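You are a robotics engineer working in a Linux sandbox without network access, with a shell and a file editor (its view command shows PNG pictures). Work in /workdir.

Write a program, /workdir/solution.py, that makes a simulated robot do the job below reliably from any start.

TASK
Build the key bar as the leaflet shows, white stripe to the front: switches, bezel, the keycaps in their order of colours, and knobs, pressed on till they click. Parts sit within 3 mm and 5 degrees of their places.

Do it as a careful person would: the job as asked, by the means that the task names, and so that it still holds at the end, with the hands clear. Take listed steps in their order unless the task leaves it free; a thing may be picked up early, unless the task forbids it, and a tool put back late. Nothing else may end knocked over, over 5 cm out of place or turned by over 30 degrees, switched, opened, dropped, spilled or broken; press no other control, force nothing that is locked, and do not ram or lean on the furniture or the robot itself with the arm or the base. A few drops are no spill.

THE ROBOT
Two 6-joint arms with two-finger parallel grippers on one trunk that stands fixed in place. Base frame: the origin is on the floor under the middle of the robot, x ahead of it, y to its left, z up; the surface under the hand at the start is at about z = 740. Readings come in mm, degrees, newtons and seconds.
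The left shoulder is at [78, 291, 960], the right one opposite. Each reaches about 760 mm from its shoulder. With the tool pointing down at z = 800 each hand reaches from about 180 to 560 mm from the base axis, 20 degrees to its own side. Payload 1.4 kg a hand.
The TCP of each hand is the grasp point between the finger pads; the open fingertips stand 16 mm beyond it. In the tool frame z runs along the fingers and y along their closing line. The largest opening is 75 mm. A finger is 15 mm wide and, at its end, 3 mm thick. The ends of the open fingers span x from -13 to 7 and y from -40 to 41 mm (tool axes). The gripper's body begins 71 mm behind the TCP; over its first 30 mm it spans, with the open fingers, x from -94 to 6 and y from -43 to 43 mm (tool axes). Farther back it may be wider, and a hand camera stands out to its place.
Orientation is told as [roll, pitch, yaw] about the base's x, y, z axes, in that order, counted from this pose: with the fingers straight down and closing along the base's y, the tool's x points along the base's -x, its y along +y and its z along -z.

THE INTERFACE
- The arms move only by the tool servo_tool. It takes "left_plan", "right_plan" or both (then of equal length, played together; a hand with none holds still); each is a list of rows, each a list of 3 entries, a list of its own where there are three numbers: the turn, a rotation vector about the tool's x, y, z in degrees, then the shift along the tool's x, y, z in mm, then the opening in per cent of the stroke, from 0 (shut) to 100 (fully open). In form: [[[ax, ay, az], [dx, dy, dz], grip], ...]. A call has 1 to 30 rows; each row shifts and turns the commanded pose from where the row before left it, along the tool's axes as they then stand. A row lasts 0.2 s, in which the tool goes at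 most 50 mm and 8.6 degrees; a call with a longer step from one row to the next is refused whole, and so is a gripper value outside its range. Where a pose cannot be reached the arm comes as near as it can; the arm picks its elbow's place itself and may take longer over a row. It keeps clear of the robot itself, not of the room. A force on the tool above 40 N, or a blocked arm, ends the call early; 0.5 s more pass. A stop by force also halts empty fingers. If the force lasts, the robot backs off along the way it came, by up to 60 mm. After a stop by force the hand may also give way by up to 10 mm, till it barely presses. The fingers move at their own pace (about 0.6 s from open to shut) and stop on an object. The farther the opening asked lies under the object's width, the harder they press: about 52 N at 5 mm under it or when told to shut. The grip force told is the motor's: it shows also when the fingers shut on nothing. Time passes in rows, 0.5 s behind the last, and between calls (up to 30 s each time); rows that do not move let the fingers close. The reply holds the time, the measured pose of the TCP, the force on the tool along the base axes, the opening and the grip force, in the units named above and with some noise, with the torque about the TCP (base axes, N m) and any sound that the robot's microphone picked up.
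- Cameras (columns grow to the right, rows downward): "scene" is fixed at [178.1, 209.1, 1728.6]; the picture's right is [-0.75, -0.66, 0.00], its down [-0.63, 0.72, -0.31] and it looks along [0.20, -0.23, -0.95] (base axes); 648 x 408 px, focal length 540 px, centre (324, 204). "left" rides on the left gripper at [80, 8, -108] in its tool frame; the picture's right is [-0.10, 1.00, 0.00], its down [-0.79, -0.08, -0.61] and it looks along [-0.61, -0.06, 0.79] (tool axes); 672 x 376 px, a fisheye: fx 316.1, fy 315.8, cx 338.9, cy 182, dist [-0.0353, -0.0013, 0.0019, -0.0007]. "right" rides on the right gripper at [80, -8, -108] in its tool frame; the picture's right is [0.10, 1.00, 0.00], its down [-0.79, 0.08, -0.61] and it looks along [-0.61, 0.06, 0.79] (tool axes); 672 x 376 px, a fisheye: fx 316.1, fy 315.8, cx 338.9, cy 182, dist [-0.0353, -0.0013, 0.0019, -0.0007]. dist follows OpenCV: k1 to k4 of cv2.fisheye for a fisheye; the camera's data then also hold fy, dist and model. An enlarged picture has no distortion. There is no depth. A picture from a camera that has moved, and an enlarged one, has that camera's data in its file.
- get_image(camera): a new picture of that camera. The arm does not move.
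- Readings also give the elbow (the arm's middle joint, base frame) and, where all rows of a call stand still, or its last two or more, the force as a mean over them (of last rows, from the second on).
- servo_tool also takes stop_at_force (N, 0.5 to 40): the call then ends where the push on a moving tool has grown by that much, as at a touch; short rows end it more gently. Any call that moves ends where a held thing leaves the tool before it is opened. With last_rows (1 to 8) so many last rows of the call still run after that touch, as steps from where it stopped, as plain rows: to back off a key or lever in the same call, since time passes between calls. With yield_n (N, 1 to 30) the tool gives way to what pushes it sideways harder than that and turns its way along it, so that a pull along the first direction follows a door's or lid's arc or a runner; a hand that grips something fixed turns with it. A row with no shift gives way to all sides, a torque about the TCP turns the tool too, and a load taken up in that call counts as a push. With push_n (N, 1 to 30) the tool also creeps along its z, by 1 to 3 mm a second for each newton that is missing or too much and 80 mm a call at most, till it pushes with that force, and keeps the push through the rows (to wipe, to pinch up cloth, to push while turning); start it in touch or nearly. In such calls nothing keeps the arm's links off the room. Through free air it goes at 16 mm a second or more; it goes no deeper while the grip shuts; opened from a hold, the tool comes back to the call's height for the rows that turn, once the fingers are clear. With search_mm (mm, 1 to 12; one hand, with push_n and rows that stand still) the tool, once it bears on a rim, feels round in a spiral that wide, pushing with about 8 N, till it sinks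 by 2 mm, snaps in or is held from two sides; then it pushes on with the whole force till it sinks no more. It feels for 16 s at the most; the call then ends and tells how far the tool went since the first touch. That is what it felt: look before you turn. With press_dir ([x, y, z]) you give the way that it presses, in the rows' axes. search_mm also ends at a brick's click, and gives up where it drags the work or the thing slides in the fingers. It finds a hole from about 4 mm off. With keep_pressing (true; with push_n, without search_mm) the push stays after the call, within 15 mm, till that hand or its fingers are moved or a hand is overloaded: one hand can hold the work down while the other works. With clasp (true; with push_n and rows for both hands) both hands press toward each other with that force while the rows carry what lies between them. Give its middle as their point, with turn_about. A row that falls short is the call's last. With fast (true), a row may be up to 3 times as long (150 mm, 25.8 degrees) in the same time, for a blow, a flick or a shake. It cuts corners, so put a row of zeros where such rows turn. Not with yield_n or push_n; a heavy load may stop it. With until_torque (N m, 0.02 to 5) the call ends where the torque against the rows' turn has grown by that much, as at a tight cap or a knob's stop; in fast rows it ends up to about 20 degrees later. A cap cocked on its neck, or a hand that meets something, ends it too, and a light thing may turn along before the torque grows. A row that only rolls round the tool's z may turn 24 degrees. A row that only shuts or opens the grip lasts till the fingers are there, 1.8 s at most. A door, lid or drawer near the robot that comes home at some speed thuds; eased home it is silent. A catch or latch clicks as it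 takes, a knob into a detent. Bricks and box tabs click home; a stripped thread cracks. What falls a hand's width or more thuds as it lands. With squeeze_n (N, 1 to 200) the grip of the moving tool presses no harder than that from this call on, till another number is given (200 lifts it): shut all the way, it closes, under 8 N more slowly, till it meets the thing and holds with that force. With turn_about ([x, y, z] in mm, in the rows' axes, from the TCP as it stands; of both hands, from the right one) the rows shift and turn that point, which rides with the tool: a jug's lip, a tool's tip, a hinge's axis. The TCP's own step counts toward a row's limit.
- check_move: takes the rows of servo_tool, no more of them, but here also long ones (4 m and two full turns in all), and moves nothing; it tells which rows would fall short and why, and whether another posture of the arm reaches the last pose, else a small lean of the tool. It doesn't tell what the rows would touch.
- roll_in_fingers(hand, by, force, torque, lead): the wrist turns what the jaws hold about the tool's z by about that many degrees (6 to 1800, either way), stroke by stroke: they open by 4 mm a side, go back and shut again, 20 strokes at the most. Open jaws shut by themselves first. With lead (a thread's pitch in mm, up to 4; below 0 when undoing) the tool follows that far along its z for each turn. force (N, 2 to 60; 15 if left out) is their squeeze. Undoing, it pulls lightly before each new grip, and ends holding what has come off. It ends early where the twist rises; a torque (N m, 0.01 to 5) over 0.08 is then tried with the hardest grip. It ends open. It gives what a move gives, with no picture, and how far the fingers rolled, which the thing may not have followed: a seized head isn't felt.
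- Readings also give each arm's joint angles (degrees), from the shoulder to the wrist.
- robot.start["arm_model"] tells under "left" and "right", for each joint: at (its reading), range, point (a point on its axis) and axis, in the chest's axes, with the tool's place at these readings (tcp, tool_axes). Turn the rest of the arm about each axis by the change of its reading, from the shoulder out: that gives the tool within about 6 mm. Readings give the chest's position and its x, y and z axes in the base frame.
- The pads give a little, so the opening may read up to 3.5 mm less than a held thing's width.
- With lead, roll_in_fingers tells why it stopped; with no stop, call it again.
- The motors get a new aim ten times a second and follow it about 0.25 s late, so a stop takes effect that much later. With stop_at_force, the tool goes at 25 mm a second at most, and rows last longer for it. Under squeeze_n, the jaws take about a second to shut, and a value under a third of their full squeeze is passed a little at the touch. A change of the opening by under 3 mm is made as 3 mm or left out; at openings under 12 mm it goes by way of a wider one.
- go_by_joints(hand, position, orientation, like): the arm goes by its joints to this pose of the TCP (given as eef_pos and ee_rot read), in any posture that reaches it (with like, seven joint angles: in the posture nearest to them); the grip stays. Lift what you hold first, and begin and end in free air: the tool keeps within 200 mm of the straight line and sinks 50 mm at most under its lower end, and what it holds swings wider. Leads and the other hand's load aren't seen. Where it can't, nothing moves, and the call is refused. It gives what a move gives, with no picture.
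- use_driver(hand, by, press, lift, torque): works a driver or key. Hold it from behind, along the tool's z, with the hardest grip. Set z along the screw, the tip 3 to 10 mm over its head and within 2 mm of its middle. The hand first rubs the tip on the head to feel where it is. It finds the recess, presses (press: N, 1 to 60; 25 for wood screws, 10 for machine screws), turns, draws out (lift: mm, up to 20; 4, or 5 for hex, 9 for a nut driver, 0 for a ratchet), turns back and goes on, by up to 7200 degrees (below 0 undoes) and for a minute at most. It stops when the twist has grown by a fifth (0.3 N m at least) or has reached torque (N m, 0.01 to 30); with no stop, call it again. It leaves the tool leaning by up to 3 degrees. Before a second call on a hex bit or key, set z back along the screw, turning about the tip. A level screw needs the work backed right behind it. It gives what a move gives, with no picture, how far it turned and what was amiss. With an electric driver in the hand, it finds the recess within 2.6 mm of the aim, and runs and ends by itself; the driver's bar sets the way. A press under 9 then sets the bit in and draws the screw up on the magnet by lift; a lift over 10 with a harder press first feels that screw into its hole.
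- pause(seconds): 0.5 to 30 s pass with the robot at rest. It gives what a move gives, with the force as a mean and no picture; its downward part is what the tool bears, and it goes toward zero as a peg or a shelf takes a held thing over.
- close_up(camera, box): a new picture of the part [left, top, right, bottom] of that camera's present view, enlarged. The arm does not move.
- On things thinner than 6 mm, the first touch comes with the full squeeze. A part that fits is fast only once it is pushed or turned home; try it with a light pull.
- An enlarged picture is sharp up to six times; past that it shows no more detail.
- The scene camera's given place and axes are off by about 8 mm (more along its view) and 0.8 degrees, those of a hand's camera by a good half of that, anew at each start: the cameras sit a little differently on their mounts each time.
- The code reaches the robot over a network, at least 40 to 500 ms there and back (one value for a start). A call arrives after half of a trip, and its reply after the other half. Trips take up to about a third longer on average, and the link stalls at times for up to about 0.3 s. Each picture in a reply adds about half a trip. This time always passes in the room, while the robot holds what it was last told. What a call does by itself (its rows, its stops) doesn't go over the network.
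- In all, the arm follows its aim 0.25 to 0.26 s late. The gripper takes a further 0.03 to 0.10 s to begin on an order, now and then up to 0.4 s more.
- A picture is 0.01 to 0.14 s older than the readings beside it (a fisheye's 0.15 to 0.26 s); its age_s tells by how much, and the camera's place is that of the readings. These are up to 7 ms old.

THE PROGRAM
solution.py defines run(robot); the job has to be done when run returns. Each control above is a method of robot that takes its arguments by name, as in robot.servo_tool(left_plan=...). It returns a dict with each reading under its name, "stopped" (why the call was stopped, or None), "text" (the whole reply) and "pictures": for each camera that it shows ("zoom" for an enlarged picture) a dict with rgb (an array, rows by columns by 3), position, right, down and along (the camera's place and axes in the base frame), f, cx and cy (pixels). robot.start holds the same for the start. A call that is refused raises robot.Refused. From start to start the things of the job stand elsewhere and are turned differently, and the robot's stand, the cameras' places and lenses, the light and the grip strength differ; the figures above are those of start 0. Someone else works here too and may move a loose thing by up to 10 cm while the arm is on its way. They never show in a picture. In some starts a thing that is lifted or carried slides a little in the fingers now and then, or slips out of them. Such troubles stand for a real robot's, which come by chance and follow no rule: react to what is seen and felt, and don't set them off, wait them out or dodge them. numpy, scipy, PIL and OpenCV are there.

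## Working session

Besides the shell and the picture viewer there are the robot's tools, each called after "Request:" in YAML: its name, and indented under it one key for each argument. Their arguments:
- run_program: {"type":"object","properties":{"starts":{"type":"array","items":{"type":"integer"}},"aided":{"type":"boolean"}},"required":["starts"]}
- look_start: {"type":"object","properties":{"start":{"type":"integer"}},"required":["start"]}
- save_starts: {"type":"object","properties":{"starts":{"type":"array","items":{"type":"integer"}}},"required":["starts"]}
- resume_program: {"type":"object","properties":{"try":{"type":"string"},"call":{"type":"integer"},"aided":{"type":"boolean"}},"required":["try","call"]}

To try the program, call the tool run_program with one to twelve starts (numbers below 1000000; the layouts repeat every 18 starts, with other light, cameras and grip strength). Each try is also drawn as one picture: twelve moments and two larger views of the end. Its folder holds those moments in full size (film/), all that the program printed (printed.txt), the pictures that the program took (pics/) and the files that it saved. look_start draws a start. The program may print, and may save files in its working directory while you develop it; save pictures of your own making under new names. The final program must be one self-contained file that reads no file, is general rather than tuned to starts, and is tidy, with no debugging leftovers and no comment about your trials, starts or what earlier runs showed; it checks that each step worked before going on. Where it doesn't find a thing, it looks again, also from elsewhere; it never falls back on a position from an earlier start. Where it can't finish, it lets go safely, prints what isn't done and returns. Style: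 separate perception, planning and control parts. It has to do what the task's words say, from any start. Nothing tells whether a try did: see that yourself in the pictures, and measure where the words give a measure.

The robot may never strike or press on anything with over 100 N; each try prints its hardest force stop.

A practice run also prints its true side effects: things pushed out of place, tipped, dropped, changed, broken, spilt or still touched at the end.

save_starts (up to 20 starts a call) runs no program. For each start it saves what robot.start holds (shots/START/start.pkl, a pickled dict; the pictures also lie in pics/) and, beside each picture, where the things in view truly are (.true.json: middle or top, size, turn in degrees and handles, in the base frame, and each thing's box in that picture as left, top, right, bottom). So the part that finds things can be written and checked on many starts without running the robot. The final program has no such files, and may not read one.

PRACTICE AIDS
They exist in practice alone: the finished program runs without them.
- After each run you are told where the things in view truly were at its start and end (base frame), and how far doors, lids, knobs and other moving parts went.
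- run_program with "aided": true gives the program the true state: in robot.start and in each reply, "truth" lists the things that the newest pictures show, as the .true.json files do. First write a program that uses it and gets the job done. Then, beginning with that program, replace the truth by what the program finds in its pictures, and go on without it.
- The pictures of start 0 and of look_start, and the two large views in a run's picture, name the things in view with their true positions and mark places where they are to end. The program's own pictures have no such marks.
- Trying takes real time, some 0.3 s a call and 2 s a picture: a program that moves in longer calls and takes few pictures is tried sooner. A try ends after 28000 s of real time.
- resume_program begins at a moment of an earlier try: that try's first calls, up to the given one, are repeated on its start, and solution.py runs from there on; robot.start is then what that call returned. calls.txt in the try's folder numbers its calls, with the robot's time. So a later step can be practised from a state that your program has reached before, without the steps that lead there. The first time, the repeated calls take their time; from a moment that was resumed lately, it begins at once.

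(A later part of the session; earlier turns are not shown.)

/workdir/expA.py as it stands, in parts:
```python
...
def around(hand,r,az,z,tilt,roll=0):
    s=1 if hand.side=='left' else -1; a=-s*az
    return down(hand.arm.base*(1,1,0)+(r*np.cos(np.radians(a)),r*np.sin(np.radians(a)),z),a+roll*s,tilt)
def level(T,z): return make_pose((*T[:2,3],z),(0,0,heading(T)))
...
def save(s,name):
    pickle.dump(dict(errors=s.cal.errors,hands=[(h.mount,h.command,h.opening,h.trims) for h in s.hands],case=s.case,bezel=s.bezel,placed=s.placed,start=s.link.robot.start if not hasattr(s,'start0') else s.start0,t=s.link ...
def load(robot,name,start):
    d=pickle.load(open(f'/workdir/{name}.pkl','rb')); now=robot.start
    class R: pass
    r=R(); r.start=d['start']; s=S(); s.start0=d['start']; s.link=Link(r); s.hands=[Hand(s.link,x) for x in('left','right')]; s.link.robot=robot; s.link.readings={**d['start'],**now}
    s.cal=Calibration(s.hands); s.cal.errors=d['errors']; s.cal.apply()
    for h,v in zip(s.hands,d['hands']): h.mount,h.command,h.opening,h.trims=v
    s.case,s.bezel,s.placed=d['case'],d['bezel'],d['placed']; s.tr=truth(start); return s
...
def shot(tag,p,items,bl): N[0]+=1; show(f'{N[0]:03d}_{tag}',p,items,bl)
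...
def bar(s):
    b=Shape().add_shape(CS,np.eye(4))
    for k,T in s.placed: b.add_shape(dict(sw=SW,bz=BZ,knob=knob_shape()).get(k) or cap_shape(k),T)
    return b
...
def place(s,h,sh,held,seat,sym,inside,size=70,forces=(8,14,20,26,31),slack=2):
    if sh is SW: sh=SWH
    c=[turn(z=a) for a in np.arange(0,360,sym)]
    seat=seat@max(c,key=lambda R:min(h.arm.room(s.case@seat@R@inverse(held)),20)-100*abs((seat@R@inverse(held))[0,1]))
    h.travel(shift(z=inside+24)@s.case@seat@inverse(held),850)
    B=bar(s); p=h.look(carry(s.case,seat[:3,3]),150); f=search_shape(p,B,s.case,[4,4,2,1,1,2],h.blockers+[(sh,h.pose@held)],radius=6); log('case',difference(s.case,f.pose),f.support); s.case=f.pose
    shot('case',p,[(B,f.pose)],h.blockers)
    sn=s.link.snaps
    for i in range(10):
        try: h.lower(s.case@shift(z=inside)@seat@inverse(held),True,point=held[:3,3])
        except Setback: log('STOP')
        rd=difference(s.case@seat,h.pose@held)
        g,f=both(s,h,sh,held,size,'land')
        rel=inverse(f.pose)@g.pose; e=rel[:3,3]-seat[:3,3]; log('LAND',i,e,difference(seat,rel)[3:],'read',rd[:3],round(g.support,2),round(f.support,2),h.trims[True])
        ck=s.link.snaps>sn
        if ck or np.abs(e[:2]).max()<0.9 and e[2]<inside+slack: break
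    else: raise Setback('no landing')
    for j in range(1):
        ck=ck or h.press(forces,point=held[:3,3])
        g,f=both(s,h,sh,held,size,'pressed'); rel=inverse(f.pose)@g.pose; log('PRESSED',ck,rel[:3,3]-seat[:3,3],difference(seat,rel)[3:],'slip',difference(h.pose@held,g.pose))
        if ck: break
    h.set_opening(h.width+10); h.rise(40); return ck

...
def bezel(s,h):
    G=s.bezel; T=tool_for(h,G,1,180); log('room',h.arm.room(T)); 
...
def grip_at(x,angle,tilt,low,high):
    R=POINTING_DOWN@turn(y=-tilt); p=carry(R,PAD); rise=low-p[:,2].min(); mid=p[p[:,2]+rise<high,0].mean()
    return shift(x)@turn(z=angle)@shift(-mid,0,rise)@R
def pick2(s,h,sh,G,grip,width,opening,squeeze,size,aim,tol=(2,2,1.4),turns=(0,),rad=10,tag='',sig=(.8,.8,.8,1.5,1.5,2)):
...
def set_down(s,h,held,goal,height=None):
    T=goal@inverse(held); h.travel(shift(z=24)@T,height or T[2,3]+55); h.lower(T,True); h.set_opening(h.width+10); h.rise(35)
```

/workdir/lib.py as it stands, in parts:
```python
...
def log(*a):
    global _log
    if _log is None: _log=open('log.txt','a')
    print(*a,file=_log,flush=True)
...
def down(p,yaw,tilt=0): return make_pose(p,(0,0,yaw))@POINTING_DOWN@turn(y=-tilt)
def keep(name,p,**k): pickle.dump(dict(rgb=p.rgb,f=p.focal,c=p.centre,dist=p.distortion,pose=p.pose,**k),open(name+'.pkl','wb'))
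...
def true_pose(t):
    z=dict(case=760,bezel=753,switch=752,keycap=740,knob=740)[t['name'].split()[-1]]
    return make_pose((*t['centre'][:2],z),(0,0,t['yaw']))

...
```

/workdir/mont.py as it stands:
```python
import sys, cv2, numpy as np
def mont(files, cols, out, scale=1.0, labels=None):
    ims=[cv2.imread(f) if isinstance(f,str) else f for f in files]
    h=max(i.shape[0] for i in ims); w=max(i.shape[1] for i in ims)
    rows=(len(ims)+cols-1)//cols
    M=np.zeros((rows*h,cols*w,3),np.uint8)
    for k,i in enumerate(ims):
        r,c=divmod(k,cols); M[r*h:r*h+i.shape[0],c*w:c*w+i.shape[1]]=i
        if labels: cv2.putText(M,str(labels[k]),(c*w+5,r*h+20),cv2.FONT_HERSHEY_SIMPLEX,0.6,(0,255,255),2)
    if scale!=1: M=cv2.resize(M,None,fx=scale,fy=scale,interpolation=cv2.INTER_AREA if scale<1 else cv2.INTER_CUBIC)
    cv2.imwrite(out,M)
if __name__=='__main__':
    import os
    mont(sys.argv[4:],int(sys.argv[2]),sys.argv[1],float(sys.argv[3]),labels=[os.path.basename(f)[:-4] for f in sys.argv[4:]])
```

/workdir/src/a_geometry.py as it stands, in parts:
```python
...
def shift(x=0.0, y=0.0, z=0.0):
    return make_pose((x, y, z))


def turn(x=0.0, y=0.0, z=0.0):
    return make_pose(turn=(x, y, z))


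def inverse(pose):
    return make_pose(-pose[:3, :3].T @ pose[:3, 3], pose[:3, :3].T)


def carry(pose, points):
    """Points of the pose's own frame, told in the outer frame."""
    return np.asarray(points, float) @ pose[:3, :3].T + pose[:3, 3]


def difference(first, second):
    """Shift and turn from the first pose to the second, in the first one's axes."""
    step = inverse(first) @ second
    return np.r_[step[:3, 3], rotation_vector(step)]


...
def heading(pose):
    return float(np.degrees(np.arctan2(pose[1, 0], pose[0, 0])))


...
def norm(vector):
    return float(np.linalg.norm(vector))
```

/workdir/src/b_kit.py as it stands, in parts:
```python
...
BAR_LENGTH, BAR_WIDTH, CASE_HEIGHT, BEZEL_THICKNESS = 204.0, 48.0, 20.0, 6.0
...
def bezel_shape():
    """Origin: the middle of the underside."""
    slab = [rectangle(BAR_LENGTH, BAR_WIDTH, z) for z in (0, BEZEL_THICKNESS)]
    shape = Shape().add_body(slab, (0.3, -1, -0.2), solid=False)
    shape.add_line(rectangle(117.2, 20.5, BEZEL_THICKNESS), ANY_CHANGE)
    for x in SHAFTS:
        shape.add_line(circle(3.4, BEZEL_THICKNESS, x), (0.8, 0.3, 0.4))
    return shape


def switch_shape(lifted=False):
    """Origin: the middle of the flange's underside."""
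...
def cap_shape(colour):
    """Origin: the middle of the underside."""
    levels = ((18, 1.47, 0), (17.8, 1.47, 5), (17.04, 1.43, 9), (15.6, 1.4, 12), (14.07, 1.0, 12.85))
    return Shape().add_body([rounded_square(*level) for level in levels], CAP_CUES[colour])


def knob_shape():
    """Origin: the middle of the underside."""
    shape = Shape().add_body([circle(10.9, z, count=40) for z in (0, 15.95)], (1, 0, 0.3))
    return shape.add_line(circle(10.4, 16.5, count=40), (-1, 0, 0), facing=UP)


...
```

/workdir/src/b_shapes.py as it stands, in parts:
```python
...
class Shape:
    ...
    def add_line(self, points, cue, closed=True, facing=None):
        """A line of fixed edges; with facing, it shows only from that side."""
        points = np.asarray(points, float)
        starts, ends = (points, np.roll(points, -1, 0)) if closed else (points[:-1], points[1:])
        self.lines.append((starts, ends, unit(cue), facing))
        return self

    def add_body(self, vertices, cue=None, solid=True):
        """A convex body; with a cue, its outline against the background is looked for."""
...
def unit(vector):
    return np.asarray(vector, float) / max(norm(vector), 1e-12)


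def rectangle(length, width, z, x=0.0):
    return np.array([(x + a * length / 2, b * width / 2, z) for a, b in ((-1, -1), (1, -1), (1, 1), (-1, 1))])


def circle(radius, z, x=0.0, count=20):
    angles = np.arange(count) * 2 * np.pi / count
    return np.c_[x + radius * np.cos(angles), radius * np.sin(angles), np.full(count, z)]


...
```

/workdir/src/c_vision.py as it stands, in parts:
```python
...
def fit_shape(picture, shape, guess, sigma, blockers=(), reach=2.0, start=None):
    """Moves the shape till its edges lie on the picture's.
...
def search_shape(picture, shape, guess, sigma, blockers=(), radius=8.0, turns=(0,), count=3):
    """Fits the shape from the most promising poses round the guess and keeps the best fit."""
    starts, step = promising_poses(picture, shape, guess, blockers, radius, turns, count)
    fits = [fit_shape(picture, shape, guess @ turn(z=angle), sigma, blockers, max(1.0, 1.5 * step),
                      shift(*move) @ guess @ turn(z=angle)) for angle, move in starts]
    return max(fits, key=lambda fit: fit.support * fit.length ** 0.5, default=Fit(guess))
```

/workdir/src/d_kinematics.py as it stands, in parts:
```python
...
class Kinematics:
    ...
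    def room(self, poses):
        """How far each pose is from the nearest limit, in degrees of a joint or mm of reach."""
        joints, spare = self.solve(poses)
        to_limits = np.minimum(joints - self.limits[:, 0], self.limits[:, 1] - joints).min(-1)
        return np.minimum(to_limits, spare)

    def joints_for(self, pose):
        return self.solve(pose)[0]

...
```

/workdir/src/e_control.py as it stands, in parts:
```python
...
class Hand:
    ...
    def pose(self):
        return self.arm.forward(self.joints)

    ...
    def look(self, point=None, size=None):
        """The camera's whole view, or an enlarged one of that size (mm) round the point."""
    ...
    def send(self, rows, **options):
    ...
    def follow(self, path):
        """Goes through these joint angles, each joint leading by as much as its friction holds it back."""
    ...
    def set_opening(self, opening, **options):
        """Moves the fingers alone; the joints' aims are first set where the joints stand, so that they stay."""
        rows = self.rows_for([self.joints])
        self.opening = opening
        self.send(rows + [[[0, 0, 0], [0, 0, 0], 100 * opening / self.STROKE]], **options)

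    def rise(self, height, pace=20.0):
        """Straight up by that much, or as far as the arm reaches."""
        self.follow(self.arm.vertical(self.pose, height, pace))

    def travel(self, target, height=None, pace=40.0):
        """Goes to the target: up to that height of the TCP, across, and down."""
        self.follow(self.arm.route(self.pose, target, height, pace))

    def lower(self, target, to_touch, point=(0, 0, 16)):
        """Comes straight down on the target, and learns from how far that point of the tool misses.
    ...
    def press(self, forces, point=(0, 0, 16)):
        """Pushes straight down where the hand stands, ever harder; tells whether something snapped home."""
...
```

```bash
cd /workdir; python3 - <<'EOF'
s=open('src/b_kit.py').read()
s=s.replace('''        shape.add_line(circle(3.4, BEZEL_THICKNESS, x), (0.8, 0.3, 0.4))
''','''        shape.add_line(circle(3.4, BEZEL_THICKNESS, x), (0.8, 0.3, 0.4))
    for side in (-1, 1):
        shape.add_body([rectangle(43.4, BAR_WIDTH, z, side * 80.3) for z in (0, BEZEL_THICKNESS)])
        shape.add_body([rectangle(BAR_LENGTH, 13.75, z) + (0, side * 17.125, 0) for z in (0, BEZEL_THICKNESS)])
''')
open('src/b_kit.py','w').write(s)
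EOF
cat > solution.py <<'EOF'
exec(open('/workdir/lib.py').read()); exec(open('/workdir/expA.py').read())
def run(robot):
    s=load(robot,'st2',0); L,R=s.hands; h=L
    g=max([grip_at(0,a,0,1.5,6) for a in (0,180)],key=lambda g:L.arm.room(s.bezel@g)); log('room',L.arm.room(s.bezel@g))
    held=pick2(s,L,BZ,s.bezel,g,48,62,40,240,(30*np.sign(g[0,0]),0,3),sig=(.5,.5,.3,1,1,1),rad=14)
    seat=np.eye(4) if (s.case@inverse(held))[:3,0]@h.pose[:3,0]>0 else turn(z=180)
    h.travel(s.case@shift(0,55,40)@seat@inverse(held),830); B=bar(s)
    p=h.look(carry(s.case,(-30,0,0)),240); f=search_shape(p,B,s.case,[4,4,1,1,1,2],h.blockers+[(BZ,h.pose@held)],radius=6); log('case',difference(s.case,f.pose),f.support,f.spread); s.case=f.pose; shot('case',p,[(B,f.pose)],h.blockers+[(BZ,h.pose@held)])
    h.travel(s.case@shift(0,0,36)@seat@inverse(held))
    for i in range(8):
        try: h.lower(s.case@shift(z=12)@seat@inverse(held),True,point=held[:3,3])
        except Setback: log('STOP')
        rd=difference(s.case@seat,h.pose@held)
        p=h.look(carry(s.case,(-30,0,10)),240); g=fit_shape(p,BZ,h.pose@held,[.3,.3,.3,1,1,1],h.blockers,reach=1.5)
        f=fit_shape(p,B,s.case,[1,1,.5,.3,.3,.5],h.blockers+[(BZ,g.pose)],reach=2); shot('land',p,[(BZ,g.pose),(B,f.pose)],h.blockers); keep(f'land{i}',p,tool=h.pose,held=held,width=h.width,case=f.pose)
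        rel=difference(f.pose@seat,g.pose); log('LAND',i,rel,'read',rd,round(g.support,2),round(f.support,2),f.spread); s.case=f.pose
        if rel[2]<14: break
    T=s.case@seat@inverse(held); sn=s.link.snaps
    for z in (8,4,1,-2):
        h.follow([h.arm.joints_for(shift(z=z+2)@T),h.arm.joints_for(shift(z=z)@T)]); log('down',z,difference(s.case@seat,h.pose@held))
    ck=s.link.snaps>sn or h.press((8,14,20,26,31),point=held[:3,3]); log('pressed',ck,difference(s.case@seat,h.pose@held))
    h.set_opening(62); h.rise(40)
    p=h.look(carry(s.case,(-30,0,10)),240); g=fit_shape(p,BZ,s.case,[1,1,1,1,1,1],h.blockers); f=fit_shape(p,B,s.case,[1,1,1,1,1,1],h.blockers+[(BZ,g.pose)]); log('seated',difference(f.pose,g.pose),g.support,f.support); shot('done',p,[(BZ,g.pose),(B,f.pose)],h.blockers)
    s.placed.append(('bz',np.eye(4))); save(s,'st3')
EOF
```

```text
(no output)
```

Request:
resume_program:
  try: "026_start0"
  call: 154

```text
start 0: the program ran to its end; ended at 255 s after 25 calls; force stops 0; side effects: none; picture: runs/027_start0/film.png
truly, at the start (base frame, mm): key bar case middle [389.0, 25.0, 758.0], turned -47.0 degrees; wooden bezel middle [574.0, 166.0, 756.0], turned -97.0 degrees; key switch middle [377.0, 280.0, 755.0], turned -116.0 degrees; key switch middle [361.0, 248.0, 755.0], turned -116.0 degrees; key switch middle [346.0, 216.0, 755.0], turned -116.0 degrees; key switch middle [411.0, 264.0, 755.0], turned -116.0 degrees; key switch middle [395.0, 232.0, 755.0], turned -116.0 degrees; key switch middle [380.0, 199.0, 755.0], turned -116.0 degrees; red keycap middle [464.0, -169.0, 746.0], turned -122.0 degrees; orange keycap middle [317.0, -228.0, 746.0], turned 87.0 degrees; yellow keycap middle [536.0, -155.0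, 746.0], turned -117.0 degrees; green keycap middle [425.0, -92.0, 746.0], turned -96.0 degrees; blue keycap middle [330.0, -147.0, 746.0], turned -76.0 degrees; white keycap middle [381.0, -238.0, 746.0], turned -57.0 degrees; black volume knob middle [597.0, -71.0, 748.0], turned -78.0 degrees; black volume knob middle [581.0, -190.0, 748.0], turned -119.0 degrees
truly, at the end (base frame, mm): key bar case middle [366.0, 33.0, 758.0], turned -89.0 degrees; wooden bezel middle [366.0, 33.0, 763.0], turned -89.0 degrees; key switch middle [367.0, -15.0, 763.0], turned -179.0 degrees; key switch middle [367.0, 4.0, 763.0], turned -179.0 degrees; key switch middle [366.0, 23.0, 763.0], turned -179.0 degrees; key switch middle [366.0, 42.0, 763.0], turned -179.0 degrees; key switch middle [366.0, 61.0, 763.0], turned -179.0 degrees; key switch middle [365.0, 81.0, 763.0], turned -179.0 degrees; red keycap middle [464.0, -169.0, 746.0], turned -122.0 degrees; orange keycap middle [317.0, -228.0, 746.0], turned 87.0 degrees; yellow keycap middle [536.0, -155.0, 746.0], turned -117.0 degrees; green keycap middle [425.0, -92.0, 746.0], turned -96.0 degrees; blue keycap middle [330.0, -147.0, 746.0], turned -76.0 degrees; white keycap middle [381.0, -238.0, 746.0], turned -57.0 degrees; black volume knob middle [597.0, -71.0, 748.0], turned -78.0 degrees; black volume knob middle [581.0, -190.0, 748.0], turned -119.0 degrees
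```

```bash
cd /workdir; d=$(ls -d runs/* | tail -1); echo $d; cat $d/log.txt | cut -c1-190; tail -1 $d/calls.txt; python3 mont.py view/a.png 3 0.6 $d/0*.png
```

```text
runs/027_start0
room 36.11139314163135
  228.4 l n21 [461.7 117.  784.2] F [-0.  1.  1.] w 61.8 
found [ 4.02 -3.1  -0.3   0.19  0.18  0.32] 0.9576547231270358
  231.5 l n10 [457.9 114.8 756.3] F [ 2. -1.  0.] w 61.8 
  pick err [-0.61 -0.56 -0.61 -0.26 -0.09  0.06] dz 0.6 0.86 [-1.52  0.44 -1.02]
  233.4 l n2 [458.9 114.6 756.5] F [-1. -0. -0.] w 47.0 
width 47.0
  234.4 l n2 [457.7 115.3 779. ] F [-0.  0. -1.] w 47.0 
held [ 0.   -0.01  0.06  0.26  0.12  0.06] 0.8727634194831014 [0.1  0.05 0.17 0.66 0.17 0.05]
  236.7 l n7 [424.9  36.9 816.3] F [-0. -0.  1.] w 47.0 
case [ 1.01 -2.39  0.67  0.05  0.23 -0.09] 0.7849162011173184 [0.14 0.29 0.47 0.7  0.49 0.31]
  238.5 l n4 [366.2  39.6 808.8] F [ 3. -2.  0.] w 47.0 
  240.9 l n9 [367.   37.6 785.9] F [ 1. -0. -0.] w 47.0 
LAND 0 [ 0.51 -0.16  7.41  0.8  -0.04 -0.18] read [-0.21  0.47  6.78  0.38 -0.11 -0.29] 0.9 0.77 [0.14 0.07 0.26 0.28 0.23 0.09]
  242.2 l n2 [367.8  38.1 785.4] F [-2.  2. -0.] w 47.0 
down 8 [-0.28  0.46  6.71 -0.02  0.14  0.03]
  243.3 l n2 [367.4  36.5 784.7] F [ 1. -1.  0.] w 47.0 
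down 4 [ 1.4   0.08  6.03  0.18 -0.06 -0.17]
  244.3 l n2 [368.6  38.2 778.8] F [ 0. -0.  1.] w 47.0 
down 1 [-0.38  1.43  0.18  0.28 -0.16  0.02]
  245.3 l n2 [367.4  36.8 778.7] F [0. 1. 1.] w 47.0 
down -2 [ 1.04  0.18  0.05  0.28 -0.16 -0.18]
  246.6 l n3 [366.9  36.9 777.3] F [ 1. -1.  8.] w 47.0 
  247.8 l n3 [366.3  36.8 776.8] F [-1.  1. 13.] w 47.0 
  249.0 l n3 [365.4  36.6 776.2] F [ 0.  2. 20.] w 47.0 
  250.2 l n3 [365.4  36.8 775.1] F [-2.  3. 25.] w 47.0 
  251.5 l n3 [363.1  38.9 772.4] F [ 1.  1. 30.] w 47.0 
  252.5 l n2 [368.1  38.4 777.2] F [-2.  1.  0.] w 47.0 
pressed False [-0.72  0.83 -1.5  -0.02  0.14  0.03]
  253.8 l n2 [368.6  38.1 777.1] F [ 0.  1. -0.] w 62.1 
  255.0 l n3 [370.1  38.2 811.9] F [ 1. -1. -2.] w 62.1 
seated [ 1.45  0.06  0.37 -0.08  1.72 -0.28] 0.90311986863711 0.759375
SAVED st3 255.0
179 255.1 s close_up
```

View /workdir/view/a.png

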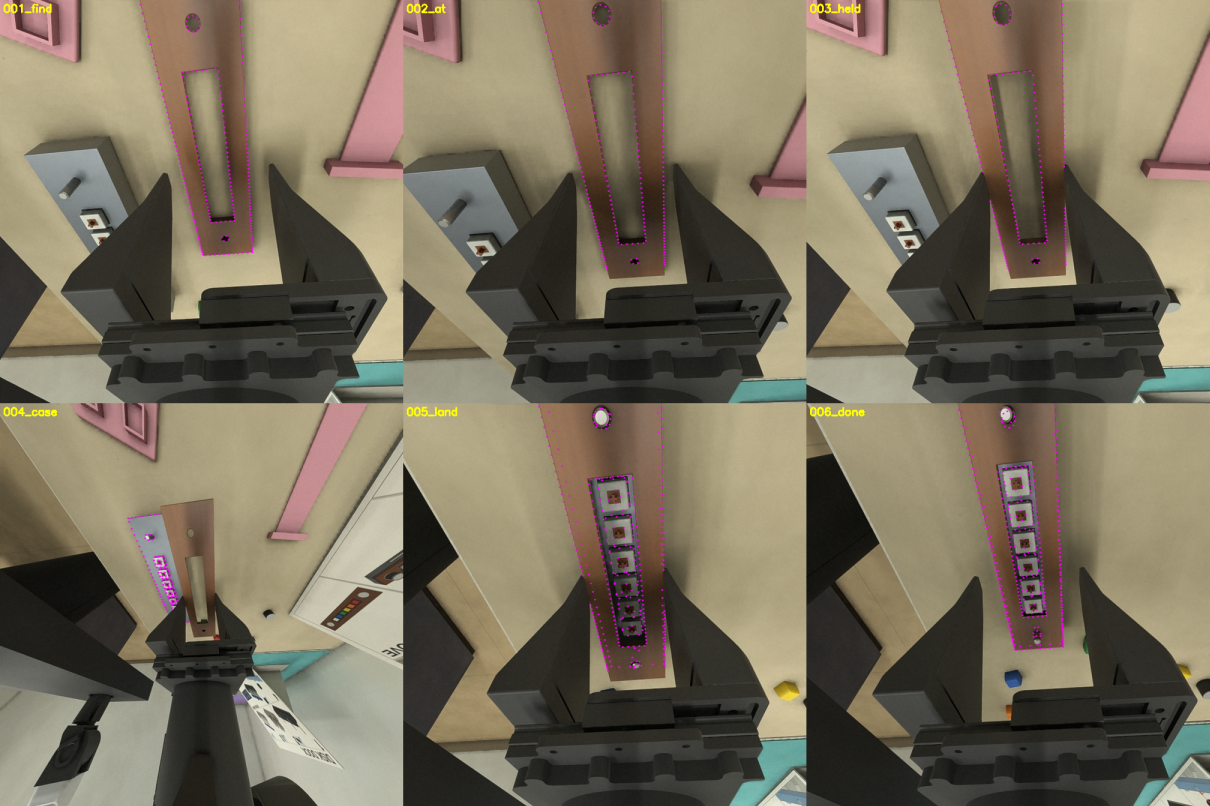

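```bash
cd /workdir
ls view; ls runs/005_start4/*.png 2>/dev/null | head -20
```

```text
a.png
b.png
runs/005_start4/bz_f.png
runs/005_start4/bz_w.png
runs/005_start4/case0_f.png
runs/005_start4/case0_w.png
runs/005_start4/case0_z.png
runs/005_start4/case1_f.png
runs/005_start4/case1_w.png
runs/005_start4/case1_z.png
runs/005_start4/case2_f.png
runs/005_start4/case2_w.png
runs/005_start4/case2_z.png
runs/005_start4/case3_f.png
runs/005_start4/case3_w.png
runs/005_start4/case3_z.png
runs/005_start4/film.png
runs/005_start4/fing0_f.png
runs/005_start4/fing0_z.png
runs/005_start4/fing1_f.png
runs/005_start4/fing1_z.png
runs/005_start4/fing2_f.png
```

```bash
cd /workdir; cat > solution.py <<'EOF'
exec(open('/workdir/lib.py').read()); exec(open('/workdir/expA.py').read())
def run(robot):
    s=load(robot,'st3',0); L,R=s.hands; h=R
    L.travel(around(L,240,-15,960,0),900)
    for i,c in enumerate(COLOURS[:2]):
        G=[true_pose(t) for t in s.tr if t['name'].startswith(c)][0]; sh=cap_shape(c)
        g=max([grip_at(0,a,0,2.5,8) for a in (0,90,180,270)],key=lambda g:min(h.arm.room(G@g),20)-.01*abs(h.arm.joints_for(G@g)[5])); log('room',h.arm.room(G@g))
        held=pick2(s,h,sh,G,g,17.5,30,30,60,(0,0,6),sig=(.25,.25,.25,1,1,1),rad=14,turns=(-6,0,6))
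        if i==0:
            h.travel(down((370,10,830),90),850); B=bar(s); p=h.look(s.case[:3,3],240); f=search_shape(p,B,s.case,[10,10,1,1,1,2],h.blockers,radius=12); log('case',difference(s.case,f.pose),f.support); s.case=f.pose; shot('bar',p,[(B,f.pose)],h.blockers)
        place(s,h,sh,held,shift(SOCKETS[i],0,7),90,2,slack=5)
        p=h.look(carry(s.case,(SOCKETS[i],0,10)),90); B=bar(s); g=search_shape(p,sh,s.case@shift(SOCKETS[i],0,7),[.3,.3,3,1,1,1],h.blockers,radius=2); f=fit_shape(p,B,s.case,[1,1,1,1,1,1],h.blockers+[(sh,g.pose)]); log('seated',difference(f.pose@shift(SOCKETS[i]),g.pose),g.support,f.support); shot('done',p,[(sh,g.pose),(B,f.pose)],h.blockers)
        s.placed.append((c,shift(SOCKETS[i],0,7)))
    save(s,'st4')
EOF
```

```text
(no output)
```

Request:
resume_program:
  try: "027_start0"
  call: 179

```text
start 0: the program ran to its end; ended at 322 s after 44 calls; force stops 0; side effects: none; picture: runs/028_start0/film.png
truly, at the start (base frame, mm): key bar case middle [389.0, 25.0, 758.0], turned -47.0 degrees; wooden bezel middle [574.0, 166.0, 756.0], turned -97.0 degrees; key switch middle [377.0, 280.0, 755.0], turned -116.0 degrees; key switch middle [361.0, 248.0, 755.0], turned -116.0 degrees; key switch middle [346.0, 216.0, 755.0], turned -116.0 degrees; key switch middle [411.0, 264.0, 755.0], turned -116.0 degrees; key switch middle [395.0, 232.0, 755.0], turned -116.0 degrees; key switch middle [380.0, 199.0, 755.0], turned -116.0 degrees; red keycap middle [464.0, -169.0, 746.0], turned -122.0 degrees; orange keycap middle [317.0, -228.0, 746.0], turned 87.0 degrees; yellow keycap middle [536.0, -155.0, 746.0], turned -117.0 degrees; green keycap middle [425.0, -92.0, 746.0], turned -96.0 degrees; blue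 keycap middle [330.0, -147.0, 746.0], turned -76.0 degrees; white keycap middle [381.0, -238.0, 746.0], turned -57.0 degrees; black volume knob middle [597.0, -71.0, 748.0], turned -78.0 degrees; black volume knob middle [581.0, -190.0, 748.0], turned -119.0 degrees
truly, at the end (base frame, mm): key bar case middle [366.0, 33.0, 758.0], turned -89.0 degrees; wooden bezel middle [366.0, 33.0, 763.0], turned -89.0 degrees; key switch middle [367.0, -15.0, 763.0], turned -179.0 degrees; key switch middle [367.0, 4.0, 763.0], turned -179.0 degrees; key switch middle [366.0, 23.0, 763.0], turned -179.0 degrees; key switch middle [366.0, 42.0, 763.0], turned -179.0 degrees; key switch middle [366.0, 61.0, 763.0], turned -179.0 degrees; key switch middle [365.0, 80.0, 763.0], turned -179.0 degrees; red keycap middle [365.0, 80.0, 773.0], turned -89.0 degrees; orange keycap middle [366.0, 61.0, 773.0], turned -179.0 degrees; yellow keycap middle [536.0, -155.0, 746.0], turned -117.0 degrees; green keycap middle [425.0, -92.0, 746.0], turned -96.0 degrees; white keycap middle [381.0, -238.0, 746.0], turned -57.0 degrees; black volume knob middle [597.0, -71.0, 748.0], turned -78.0 degrees; black volume knob middle [581.0, -190.0, 748.0], turned -119.0 degrees; switch holder middle [378.0, 241.0, 746.0], turned -115.0 degrees
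```

```bash
cd /workdir; d=$(ls -d runs/* | tail -1); echo $d; cat $d/log.txt | cut -c1-150; tail -1 $d/calls.txt; python3 mont.py view/a.png 4 0.45 $(ls $d/0*.png | head -12)
```

```text
runs/028_start0
  260.9 l n25 [285.1 360.8 956.5] F [1. 1. 0.] w 62.1 
room 39.76847587892381
  265.6 r n20 [ 460.1 -163.   790.3] F [-1. -1.  2.] w 30.0 
found [ 3.27  2.09 -2.17 -0.34  0.05 -0.78] 1.0
  268.8 r n10 [ 463.3 -166.6  761. ] F [ 1. -0.  1.] w 30.0 
  pick err [-1.86 -0.64 -2.7   0.89 -0.68 -0.55] dz 2.7 1.0 [-1.42  0.42 -1.97]
  271.9 r n10 [ 460.2 -167.6  759.5] F [-1.  0. -0.] w 30.0 
  pick err [ 0.52  1.01 -1.16  0.88 -0.38 -0.4 ] dz 1.2 0.98 [-0.72  0.07 -2.76]
  274.4 r n2 [ 460.5 -167.6  759.6] F [ 1. -0.  1.] w 17.3 
width 17.3
  275.4 r n2 [ 459.1 -167.9  788.3] F [ 3.  1. -0.] w 17.3 
held [ 0.06  0.02  0.2   0.21 -0.22 -0.13] 0.9937106918238994 [0.08 0.05 0.1  0.41 0.87 0.28]
  278.9 r n12 [362.8  18.5 832.9] F [-1.  0.  0.] w 17.3 
case [-0.81 -2.1  -1.9   0.27 -0.22  0.02] 0.6450704225352113
  281.7 r n9 [357.3  82.1 799.9] F [ 2.  3. -1.] w 17.3 
case [-0.85 -1.63  1.06  1.03  0.23  0.06] 0.8170731707317073
  284.6 r n9 [358.   85.2 789.3] F [ 0. -0.  4.] w 17.3 
LAND 0 [0.59 0.08 2.02] [0.1  0.35 0.07] read [0.97 0.2  0.25] 0.95 0.9 [0.39 0.52 0.  ]
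  286.2 r n3 [358.1  85.  788. ] F [ 1.  1. 10.] w 17.3 
  287.5 r n3 [357.5  85.2 786.7] F [ 1.  2. 16.] w 17.3 
  288.7 r n3 [356.5  85.3 783.9] F [-2. -0. 17.] w 17.3 ['heard: snap']
  289.8 r n2 [358.9  83.8 788.5] F [1. 1. 2.] w 17.3 
PRESSED True [0.86 0.13 0.99] [ 0.16  0.37 -0.53] slip [ 0.19 -0.04  0.3  -0.18 -0.22 -0.35]
  291.4 r n2 [358.2  82.4 785.8] F [ 0.  2. -1.] w 27.3 
  292.9 r n3 [358.1  82.  823.5] F [ 2.  4. -1.] w 27.3 
seated [ 0.87  0.13  8.45  1.08 -0.06 -0.53] 1.0 0.8533333333333334
room 48.97281472929855
  297.9 r n20 [ 314.1 -224.1  786.9] F [-1. -1.  1.] w 30.5 
found [-2.47 -0.52 -0.58  0.21 -0.36 -0.78] 1.0
  301.1 r n10 [ 314.  -225.8  755.3] F [-1.  0.  1.] w 30.5 
  pick err [ 2.6  -0.08  2.08  0.69 -0.23 -0.27] dz -2.1 0.97 [ 1.2  -0.01 -1.25]
  304.1 r n10 [ 317.9 -225.4  757.8] F [-0.  0.  1.] w 30.5 
  pick err [-0.63  0.5  -0.36  0.86 -0.39 -0.04] dz 0.4 1.0 [ 0.31  0.04 -1.51]
  306.1 r n2 [ 317.7 -225.2  758. ] F [-1. -0.  0.] w 17.3 
width 17.3
  307.2 r n2 [ 318.2 -225.7  787. ] F [-0. -1. -2.] w 17.3 
held [-0.01  0.17  0.06  0.06  0.37 -0.04] 0.9817629179331308 [0.04 0.08 0.11 0.89 0.35 0.25]
  312.4 r n21 [358.6  66.4 812.6] F [-1. -0.  1.] w 17.3 
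case [-1.78 -1.27 -0.43  0.45  0.12  0.25] 0.7424242424242424
  315.3 r n9 [358.8  66.5 788.5] F [1. 1. 0.] w 17.3 
LAND 0 [0.84 0.25 2.  ] [ 0.46 -0.13 -0.2 ] read [-1.27  1.36  1.82] 0.82 0.82 [0.52 1.72 0.  ]
  316.9 r n3 [359.   66.1 786.8] F [1. 1. 7.] w 17.3 
  318.2 r n3 [358.   66.5 784.6] F [-0. -2. 12.] w 17.3 ['heard: snap']
  319.2 r n2 [358.6  65.8 787.2] F [-4. -2. -0.] w 17.3 
PRESSED True [0.86 0.   0.96] [ 0.58 -0.45 -0.28] slip [-0.04  0.28  0.29  0.32  0.49 -0.51]
  320.7 r n2 [359.   66.6 787.6] F [ 1. -1.  1.] w 27.3 
  321.9 r n3 [359.4  64.6 822. ] F [-2. -2.  0.] w 27.3 
seated [ 0.59  0.07  7.93 -0.46 -1.   -0.09] 0.9709302325581395 0.808641975308642
SAVED st4 321.9
223 322.1 s close_up
```

View /workdir/view/a.png

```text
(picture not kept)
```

```bash
cd /workdir
cat > solution.py <<'EOF'
exec(open('/workdir/lib.py').read()); exec(open('/workdir/expA.py').read())
def best(h,G,angles,low,high):
    for tilt in (0,10,20,30,40):
        g=max([grip_at(0,a,tilt,low,high) for a in angles],key=lambda g:min(h.arm.room(G@g),h.arm.room(shift(z=30)@G@g),20)-.01*abs(h.arm.joints_for(G@g)[5]))
        if h.arm.room(shift(z=30)@G@g)>8: return tilt,g
def fetch(s,h,sh,G,angles,low,high,w):
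    tilt,g=best(h,G,angles,low,high); log('tilt',tilt)
    held=pick2(s,h,sh,G,g,w,w+13,30,62,(0,0,6),sig=(.25,.25,.25,1,1,1),rad=14,turns=(-6,0,6) if len(angles)==4 else (0,))
    if tilt:
        goal=level(G,740); goal[:2,3]=(464,-169); set_down(s,h,held,goal,800); tilt,g=best(h,goal,angles,low,high)
        held=pick2(s,h,sh,goal,g,w,w+13,30,62,(0,0,6),sig=(.25,.25,.25,1,1,1),rad=14,turns=(-6,0,6) if len(angles)==4 else (0,))
    return held
def run(robot):
    s=load(robot,'st4',0); L,R=s.hands; h=R
    for i,c in list(enumerate(COLOURS))[2:]:
        G=[true_pose(t) for t in s.tr if t['name'].startswith(c)][0]; sh=cap_shape(c)
        held=fetch(s,h,sh,G,(0,90,180,270),2.5,8,17.5)
        place(s,h,sh,held,shift(SOCKETS[i],0,7),90,2,slack=5)
        s.placed.append((c,shift(SOCKETS[i],0,7)))
    save(s,'st5'); sh=knob_shape()
    for i,t in enumerate([t for t in s.tr if 'knob' in t['name']][::-1]):
        held=fetch(s,h,sh,true_pose(t),range(0,360,10),5,15,21.5)
        held=held@turn(z=-heading(held@POINTING_DOWN)) if 0 else held
        x=(held[:3,:3].T@(1,0,0)); held=held@turn(z=np.degrees(np.arctan2(x[1],x[0])))
        try: place(s,h,sh,held,shift(SHAFTS[i],0,7),90,2,slack=5)
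        except Setback as e: log(e); h.set_opening(35); h.rise(40)
        s.placed.append(('knob',shift(SHAFTS[i],0,7)))
    save(s,'st6')
EOF
```

```text
(no output)
```

Request:
resume_program:
  try: "028_start0"
  call: 223

```text
start 0: the program crashed; ended at 387 s after 41 calls; force stops 0; side effects: keys yellow is still touched; picture: runs/029_start0/film.png
truly, at the start (base frame, mm): key bar case middle [389.0, 25.0, 758.0], turned -47.0 degrees; wooden bezel middle [574.0, 166.0, 756.0], turned -97.0 degrees; key switch middle [377.0, 280.0, 755.0], turned -116.0 degrees; key switch middle [361.0, 248.0, 755.0], turned -116.0 degrees; key switch middle [346.0, 216.0, 755.0], turned -116.0 degrees; key switch middle [411.0, 264.0, 755.0], turned -116.0 degrees; key switch middle [395.0, 232.0, 755.0], turned -116.0 degrees; key switch middle [380.0, 199.0, 755.0], turned -116.0 degrees; red keycap middle [464.0, -169.0, 746.0], turned -122.0 degrees; orange keycap middle [317.0, -228.0, 746.0], turned 87.0 degrees; yellow keycap middle [536.0, -155.0, 746.0], turned -117.0 degrees; green keycap middle [425.0, -92.0, 746.0], turned -96.0 degrees; blue keycap middle [330.0, -147.0, 746.0], turned -76.0 degrees; white keycap middle [381.0, -238.0, 746.0], turned -57.0 degrees; black volume knob middle [597.0, -71.0, 748.0], turned -78.0 degrees; black volume knob middle [581.0, -190.0, 748.0], turned -119.0 degrees
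truly, at the end (base frame, mm): key bar case middle [366.0, 33.0, 758.0], turned -89.0 degrees; wooden bezel middle [366.0, 33.0, 763.0], turned -89.0 degrees; key switch middle [367.0, -14.0, 763.0], turned -179.0 degrees; key switch middle [367.0, 5.0, 763.0], turned -179.0 degrees; key switch middle [366.0, 24.0, 763.0], turned -179.0 degrees; key switch middle [366.0, 43.0, 763.0], turned -179.0 degrees; key switch middle [366.0, 62.0, 763.0], turned -179.0 degrees; key switch middle [365.0, 81.0, 763.0], turned -179.0 degrees; red keycap middle [365.0, 81.0, 773.0], turned -89.0 degrees; orange keycap middle [366.0, 62.0, 773.0], turned -179.0 degrees; yellow keycap middle [366.0, 43.0, 774.0], turned -89.0 degrees; green keycap middle [425.0, -92.0, 746.0], turned -96.0 degrees; blue keycap middle [330.0, -147.0, 746.0], turned -76.0 degrees; white keycap middle [381.0, -238.0, 746.0], turned -57.0 degrees; black volume knob middle [597.0, -71.0, 748.0], turned -78.0 degrees; black volume knob middle [581.0, -190.0, 748.0], turned -119.0 degrees
Traceback (most recent call last):
  File "solution.py", line 18, in run
    place(s,h,sh,held,shift(SOCKETS[i],0,7),90,2,slack=5)
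    ~~~~~^^^^^^^^^^^^^^^^^^^^^^^^^^^^^^^^^^^^^^^^^^^^^^^^
  File "<string>", line 84, in place
<run_path>.Setback: no landing
```

```bash
cd /workdir; d=$(ls -d runs/* | tail -1); echo $d; cat $d/log.txt | grep -v '^  *[0-9.]* [lr] n.*w [0-9.]* $' | grep -v '^width\|^case' | cut -c1-130; tail -1 $d/calls.txt; python3 mont.py view/a.png 4 0.45 $(ls $d/0*.png | tail -12)
```

```text
runs/029_start0
tilt 10
found [ 4.1   2.16 -1.98 -0.04  0.38 -1.14] 1.0
  pick err [-0.57  0.4  -0.94  0.34  0.11 -0.37] dz 1.0 0.93 [ 0.21 -0.09 -2.33]
held [ 0.01  0.03  0.14  0.43 -0.22 -0.31] 0.9311377245508982 [0.04 0.13 0.1  0.69 0.32 0.3 ]
found [ 0.18  0.61 -1.72 -0.26  0.08  0.31] 1.0
  pick err [-1.54 -0.53  0.23  0.86 -0.3   0.47] dz -0.2 0.95 [-0.65  0.17 -2.18]
held [ 0.    0.06 -0.18  0.51 -0.01 -0.57] 0.9537037037037037 [0.08 0.04 0.12 0.31 0.9  0.24]
LAND 0 [1.09 0.26 2.95] [-0.29 -0.55  0.02] read [-0.31 -1.21  2.53] 0.95 0.88 [-0.06  1.13  0.  ]
LAND 1 [1.31 0.1  3.02] [-0.12 -0.7   0.05] read [ 0.46 -0.23  2.6 ] 0.96 0.88 [0.28 1.21 0.  ]
LAND 2 [1.1  0.35 2.87] [-0.05 -0.71  0.16] read [1.16 0.64 2.27] 0.95 0.88 [0.57 2.02 0.  ]
LAND 3 [1.29 0.11 2.84] [-0.06 -1.17  0.37] read [ 0.41 -0.34  2.21] 0.95 0.89 [0.92 2.03 0.  ]
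LAND 4 [1.34 0.1  2.8 ] [ 0.25 -1.09  0.34] read [ 0.64 -0.16  2.42] 0.95 0.89 [1.31 2.22 0.  ]
LAND 5 [ 0.44 -1.9   5.71] [ 0.97 -1.22  0.66] read [ 0.57 -1.33  4.94] 0.93 0.81 [ 2.22  1.78 -1.87]
LAND 6 [-5.09  0.1  14.4 ] [ 1.03 -0.12  0.11] read [-4.04  1.52 13.54] 0.62 0.82 [-0.16  0.64 -1.87]
LAND 7 [1.42 0.32 3.05] [-0.29 -0.68 -0.13] read [ 1.24 -0.07  3.26] 0.94 0.83 [ 0.5   1.13 -1.87]
LAND 8 [1.21 0.32 2.94] [-0.32 -0.34 -0.19] read [ 0.49 -0.31  2.75] 0.95 0.84 [ 0.89  1.19 -1.87]
LAND 9 [1.45 0.11 2.93] [-0.44 -0.81  0.  ] read [1.05 0.27 2.38] 0.95 0.86 [ 1.29  1.77 -1.87]
264 387.0 s close_up
```

View /workdir/view/a.png

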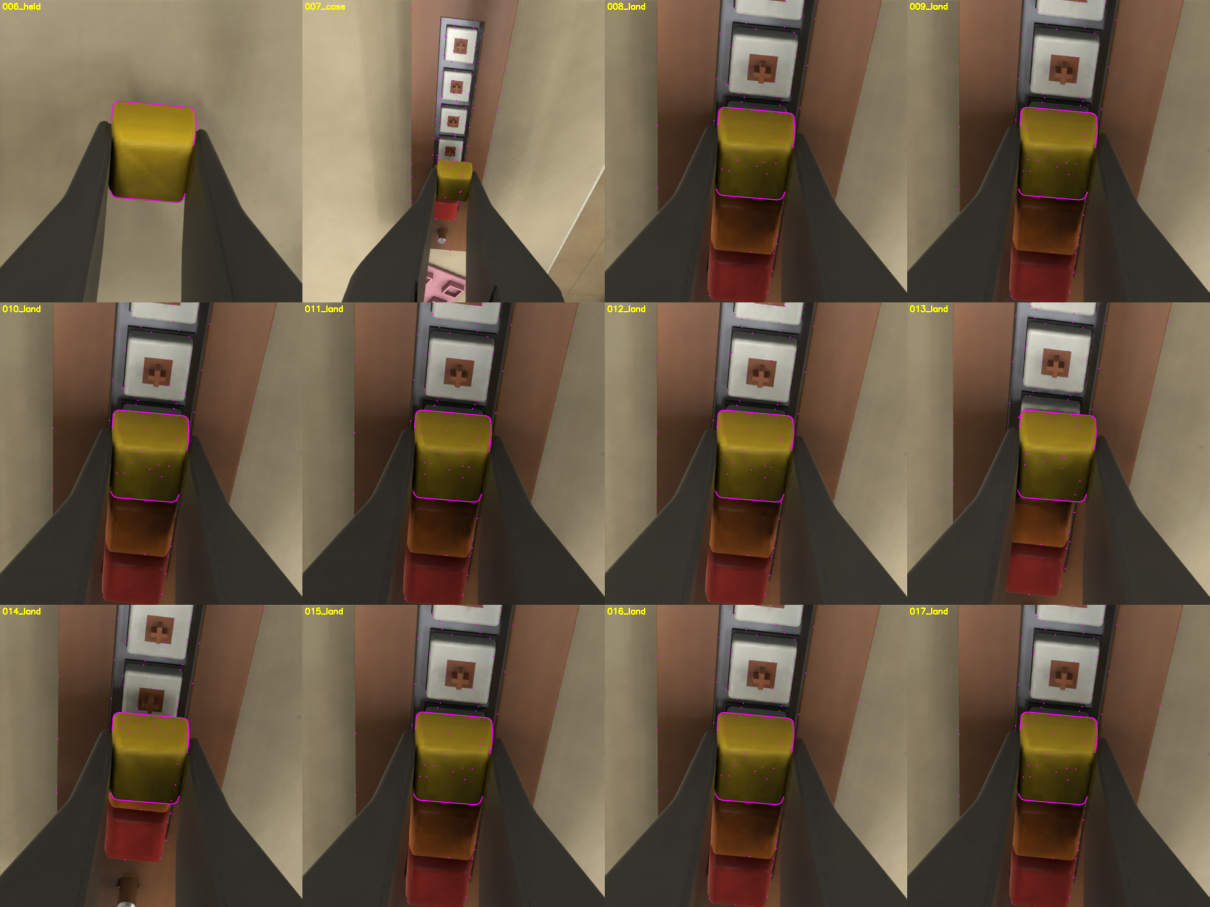

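```bash
cd /workdir
python3 - <<'EOF'
s=open('expA.py').read()
s=s.replace("        if ck or np.abs(e[:2]).max()<0.9 and e[2]<inside+slack: break","""        ray=unit(rel[:3,3]-carry(inverse(f.pose),(h.pose@h.mount)[:3,3])); d=e-inside*UP; along=d@ray; log('    across',norm(d-along*ray).__round__(2),'along',along.round(2))
        if ck or norm(d-along*ray)<0.8 and abs(along)<3 or np.abs(e[:2]).max()<0.9 and e[2]<inside+slack: break""")
open('expA.py','w').write(s)
s=open('solution.py').read()
s=s.replace("90,2,slack=5)\n        s.placed.append((c","90,1.2,slack=3)\n        s.placed.append((c")
s=s.replace("place(s,h,sh,held,shift(SHAFTS[i],0,7),90,2,slack=5)","place(s,h,sh,held,shift(SHAFTS[i],0,7),90,1.5,slack=6)")
s+='''
    out=[]
    for h,yaw in ((R,90),(L,-90)):
        for k,(dx,dy,z,a,tilt) in enumerate([(0,0,830,0,0),(0,-45,815,0,0),(0,45,815,0,0),(-30,0,830,-np.sign(yaw)*60,0),(-30,40,820,-np.sign(yaw)*70,10),(-30,-50,820,-np.sign(yaw)*50,10)]):
            h.opening=75; T=down(s.case[:3,3]*(1,1,0)+(dx,dy,z),yaw+a,tilt)
            if h.arm.room(T)<3: continue
            h.travel(T,850); h.send([[[0,0,0],[0,0,0],100]]*2)
            for size in (110,230): keep(f'bar_{h.side}{k}_{size}',h.look(h.pose[:3,3]*(1,1,0)+(20*(k>2),0,770),size),tool=h.pose,width=h.width,case=s.case)
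        h.travel(around(h,240,-15,960,0),900)
'''
open('solution.py','w').write(s)
EOF
```

```text
(no output)
```

Request:
resume_program:
  try: "028_start0"
  call: 223

```text
start 0: the program crashed; ended at 387 s after 41 calls; force stops 0; side effects: keys yellow is still touched; picture: runs/030_start0/film.png
truly, at the start (base frame, mm): key bar case middle [389.0, 25.0, 758.0], turned -47.0 degrees; wooden bezel middle [574.0, 166.0, 756.0], turned -97.0 degrees; key switch middle [377.0, 280.0, 755.0], turned -116.0 degrees; key switch middle [361.0, 248.0, 755.0], turned -116.0 degrees; key switch middle [346.0, 216.0, 755.0], turned -116.0 degrees; key switch middle [411.0, 264.0, 755.0], turned -116.0 degrees; key switch middle [395.0, 232.0, 755.0], turned -116.0 degrees; key switch middle [380.0, 199.0, 755.0], turned -116.0 degrees; red keycap middle [464.0, -169.0, 746.0], turned -122.0 degrees; orange keycap middle [317.0, -228.0, 746.0], turned 87.0 degrees; yellow keycap middle [536.0, -155.0, 746.0], turned -117.0 degrees; green keycap middle [425.0, -92.0, 746.0], turned -96.0 degrees; blue keycap middle [330.0, -147.0, 746.0], turned -76.0 degrees; white keycap middle [381.0, -238.0, 746.0], turned -57.0 degrees; black volume knob middle [597.0, -71.0, 748.0], turned -78.0 degrees; black volume knob middle [581.0, -190.0, 748.0], turned -119.0 degrees
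truly, at the end (base frame, mm): key bar case middle [366.0, 33.0, 758.0], turned -89.0 degrees; wooden bezel middle [366.0, 33.0, 763.0], turned -89.0 degrees; key switch middle [367.0, -14.0, 763.0], turned -179.0 degrees; key switch middle [366.0, 5.0, 763.0], turned -179.0 degrees; key switch middle [366.0, 24.0, 763.0], turned -179.0 degrees; key switch middle [366.0, 43.0, 763.0], turned -179.0 degrees; key switch middle [365.0, 81.0, 763.0], turned -179.0 degrees; red keycap middle [365.0, 81.0, 773.0], turned -89.0 degrees; orange keycap middle [366.0, 62.0, 773.0], turned -179.0 degrees; yellow keycap middle [366.0, 43.0, 775.0], turned -90.0 degrees; green keycap middle [425.0, -92.0, 746.0], turned -96.0 degrees; blue keycap middle [330.0, -147.0, 746.0], turned -76.0 degrees; white keycap middle [381.0, -238.0, 746.0], turned -57.0 degrees; black volume knob middle [597.0, -71.0, 748.0], turned -78.0 degrees; black volume knob middle [581.0, -190.0, 748.0], turned -119.0 degrees; switch holder middle [378.0, 241.0, 746.0], turned -115.0 degrees
Traceback (most recent call last):
  File "solution.py", line 18, in run
    place(s,h,sh,held,shift(SOCKETS[i],0,7),90,1.2,slack=3)
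    ~~~~~^^^^^^^^^^^^^^^^^^^^^^^^^^^^^^^^^^^^^^^^^^^^^^^^^^
  File "<string>", line 85, in place
<run_path>.Setback: no landing
```

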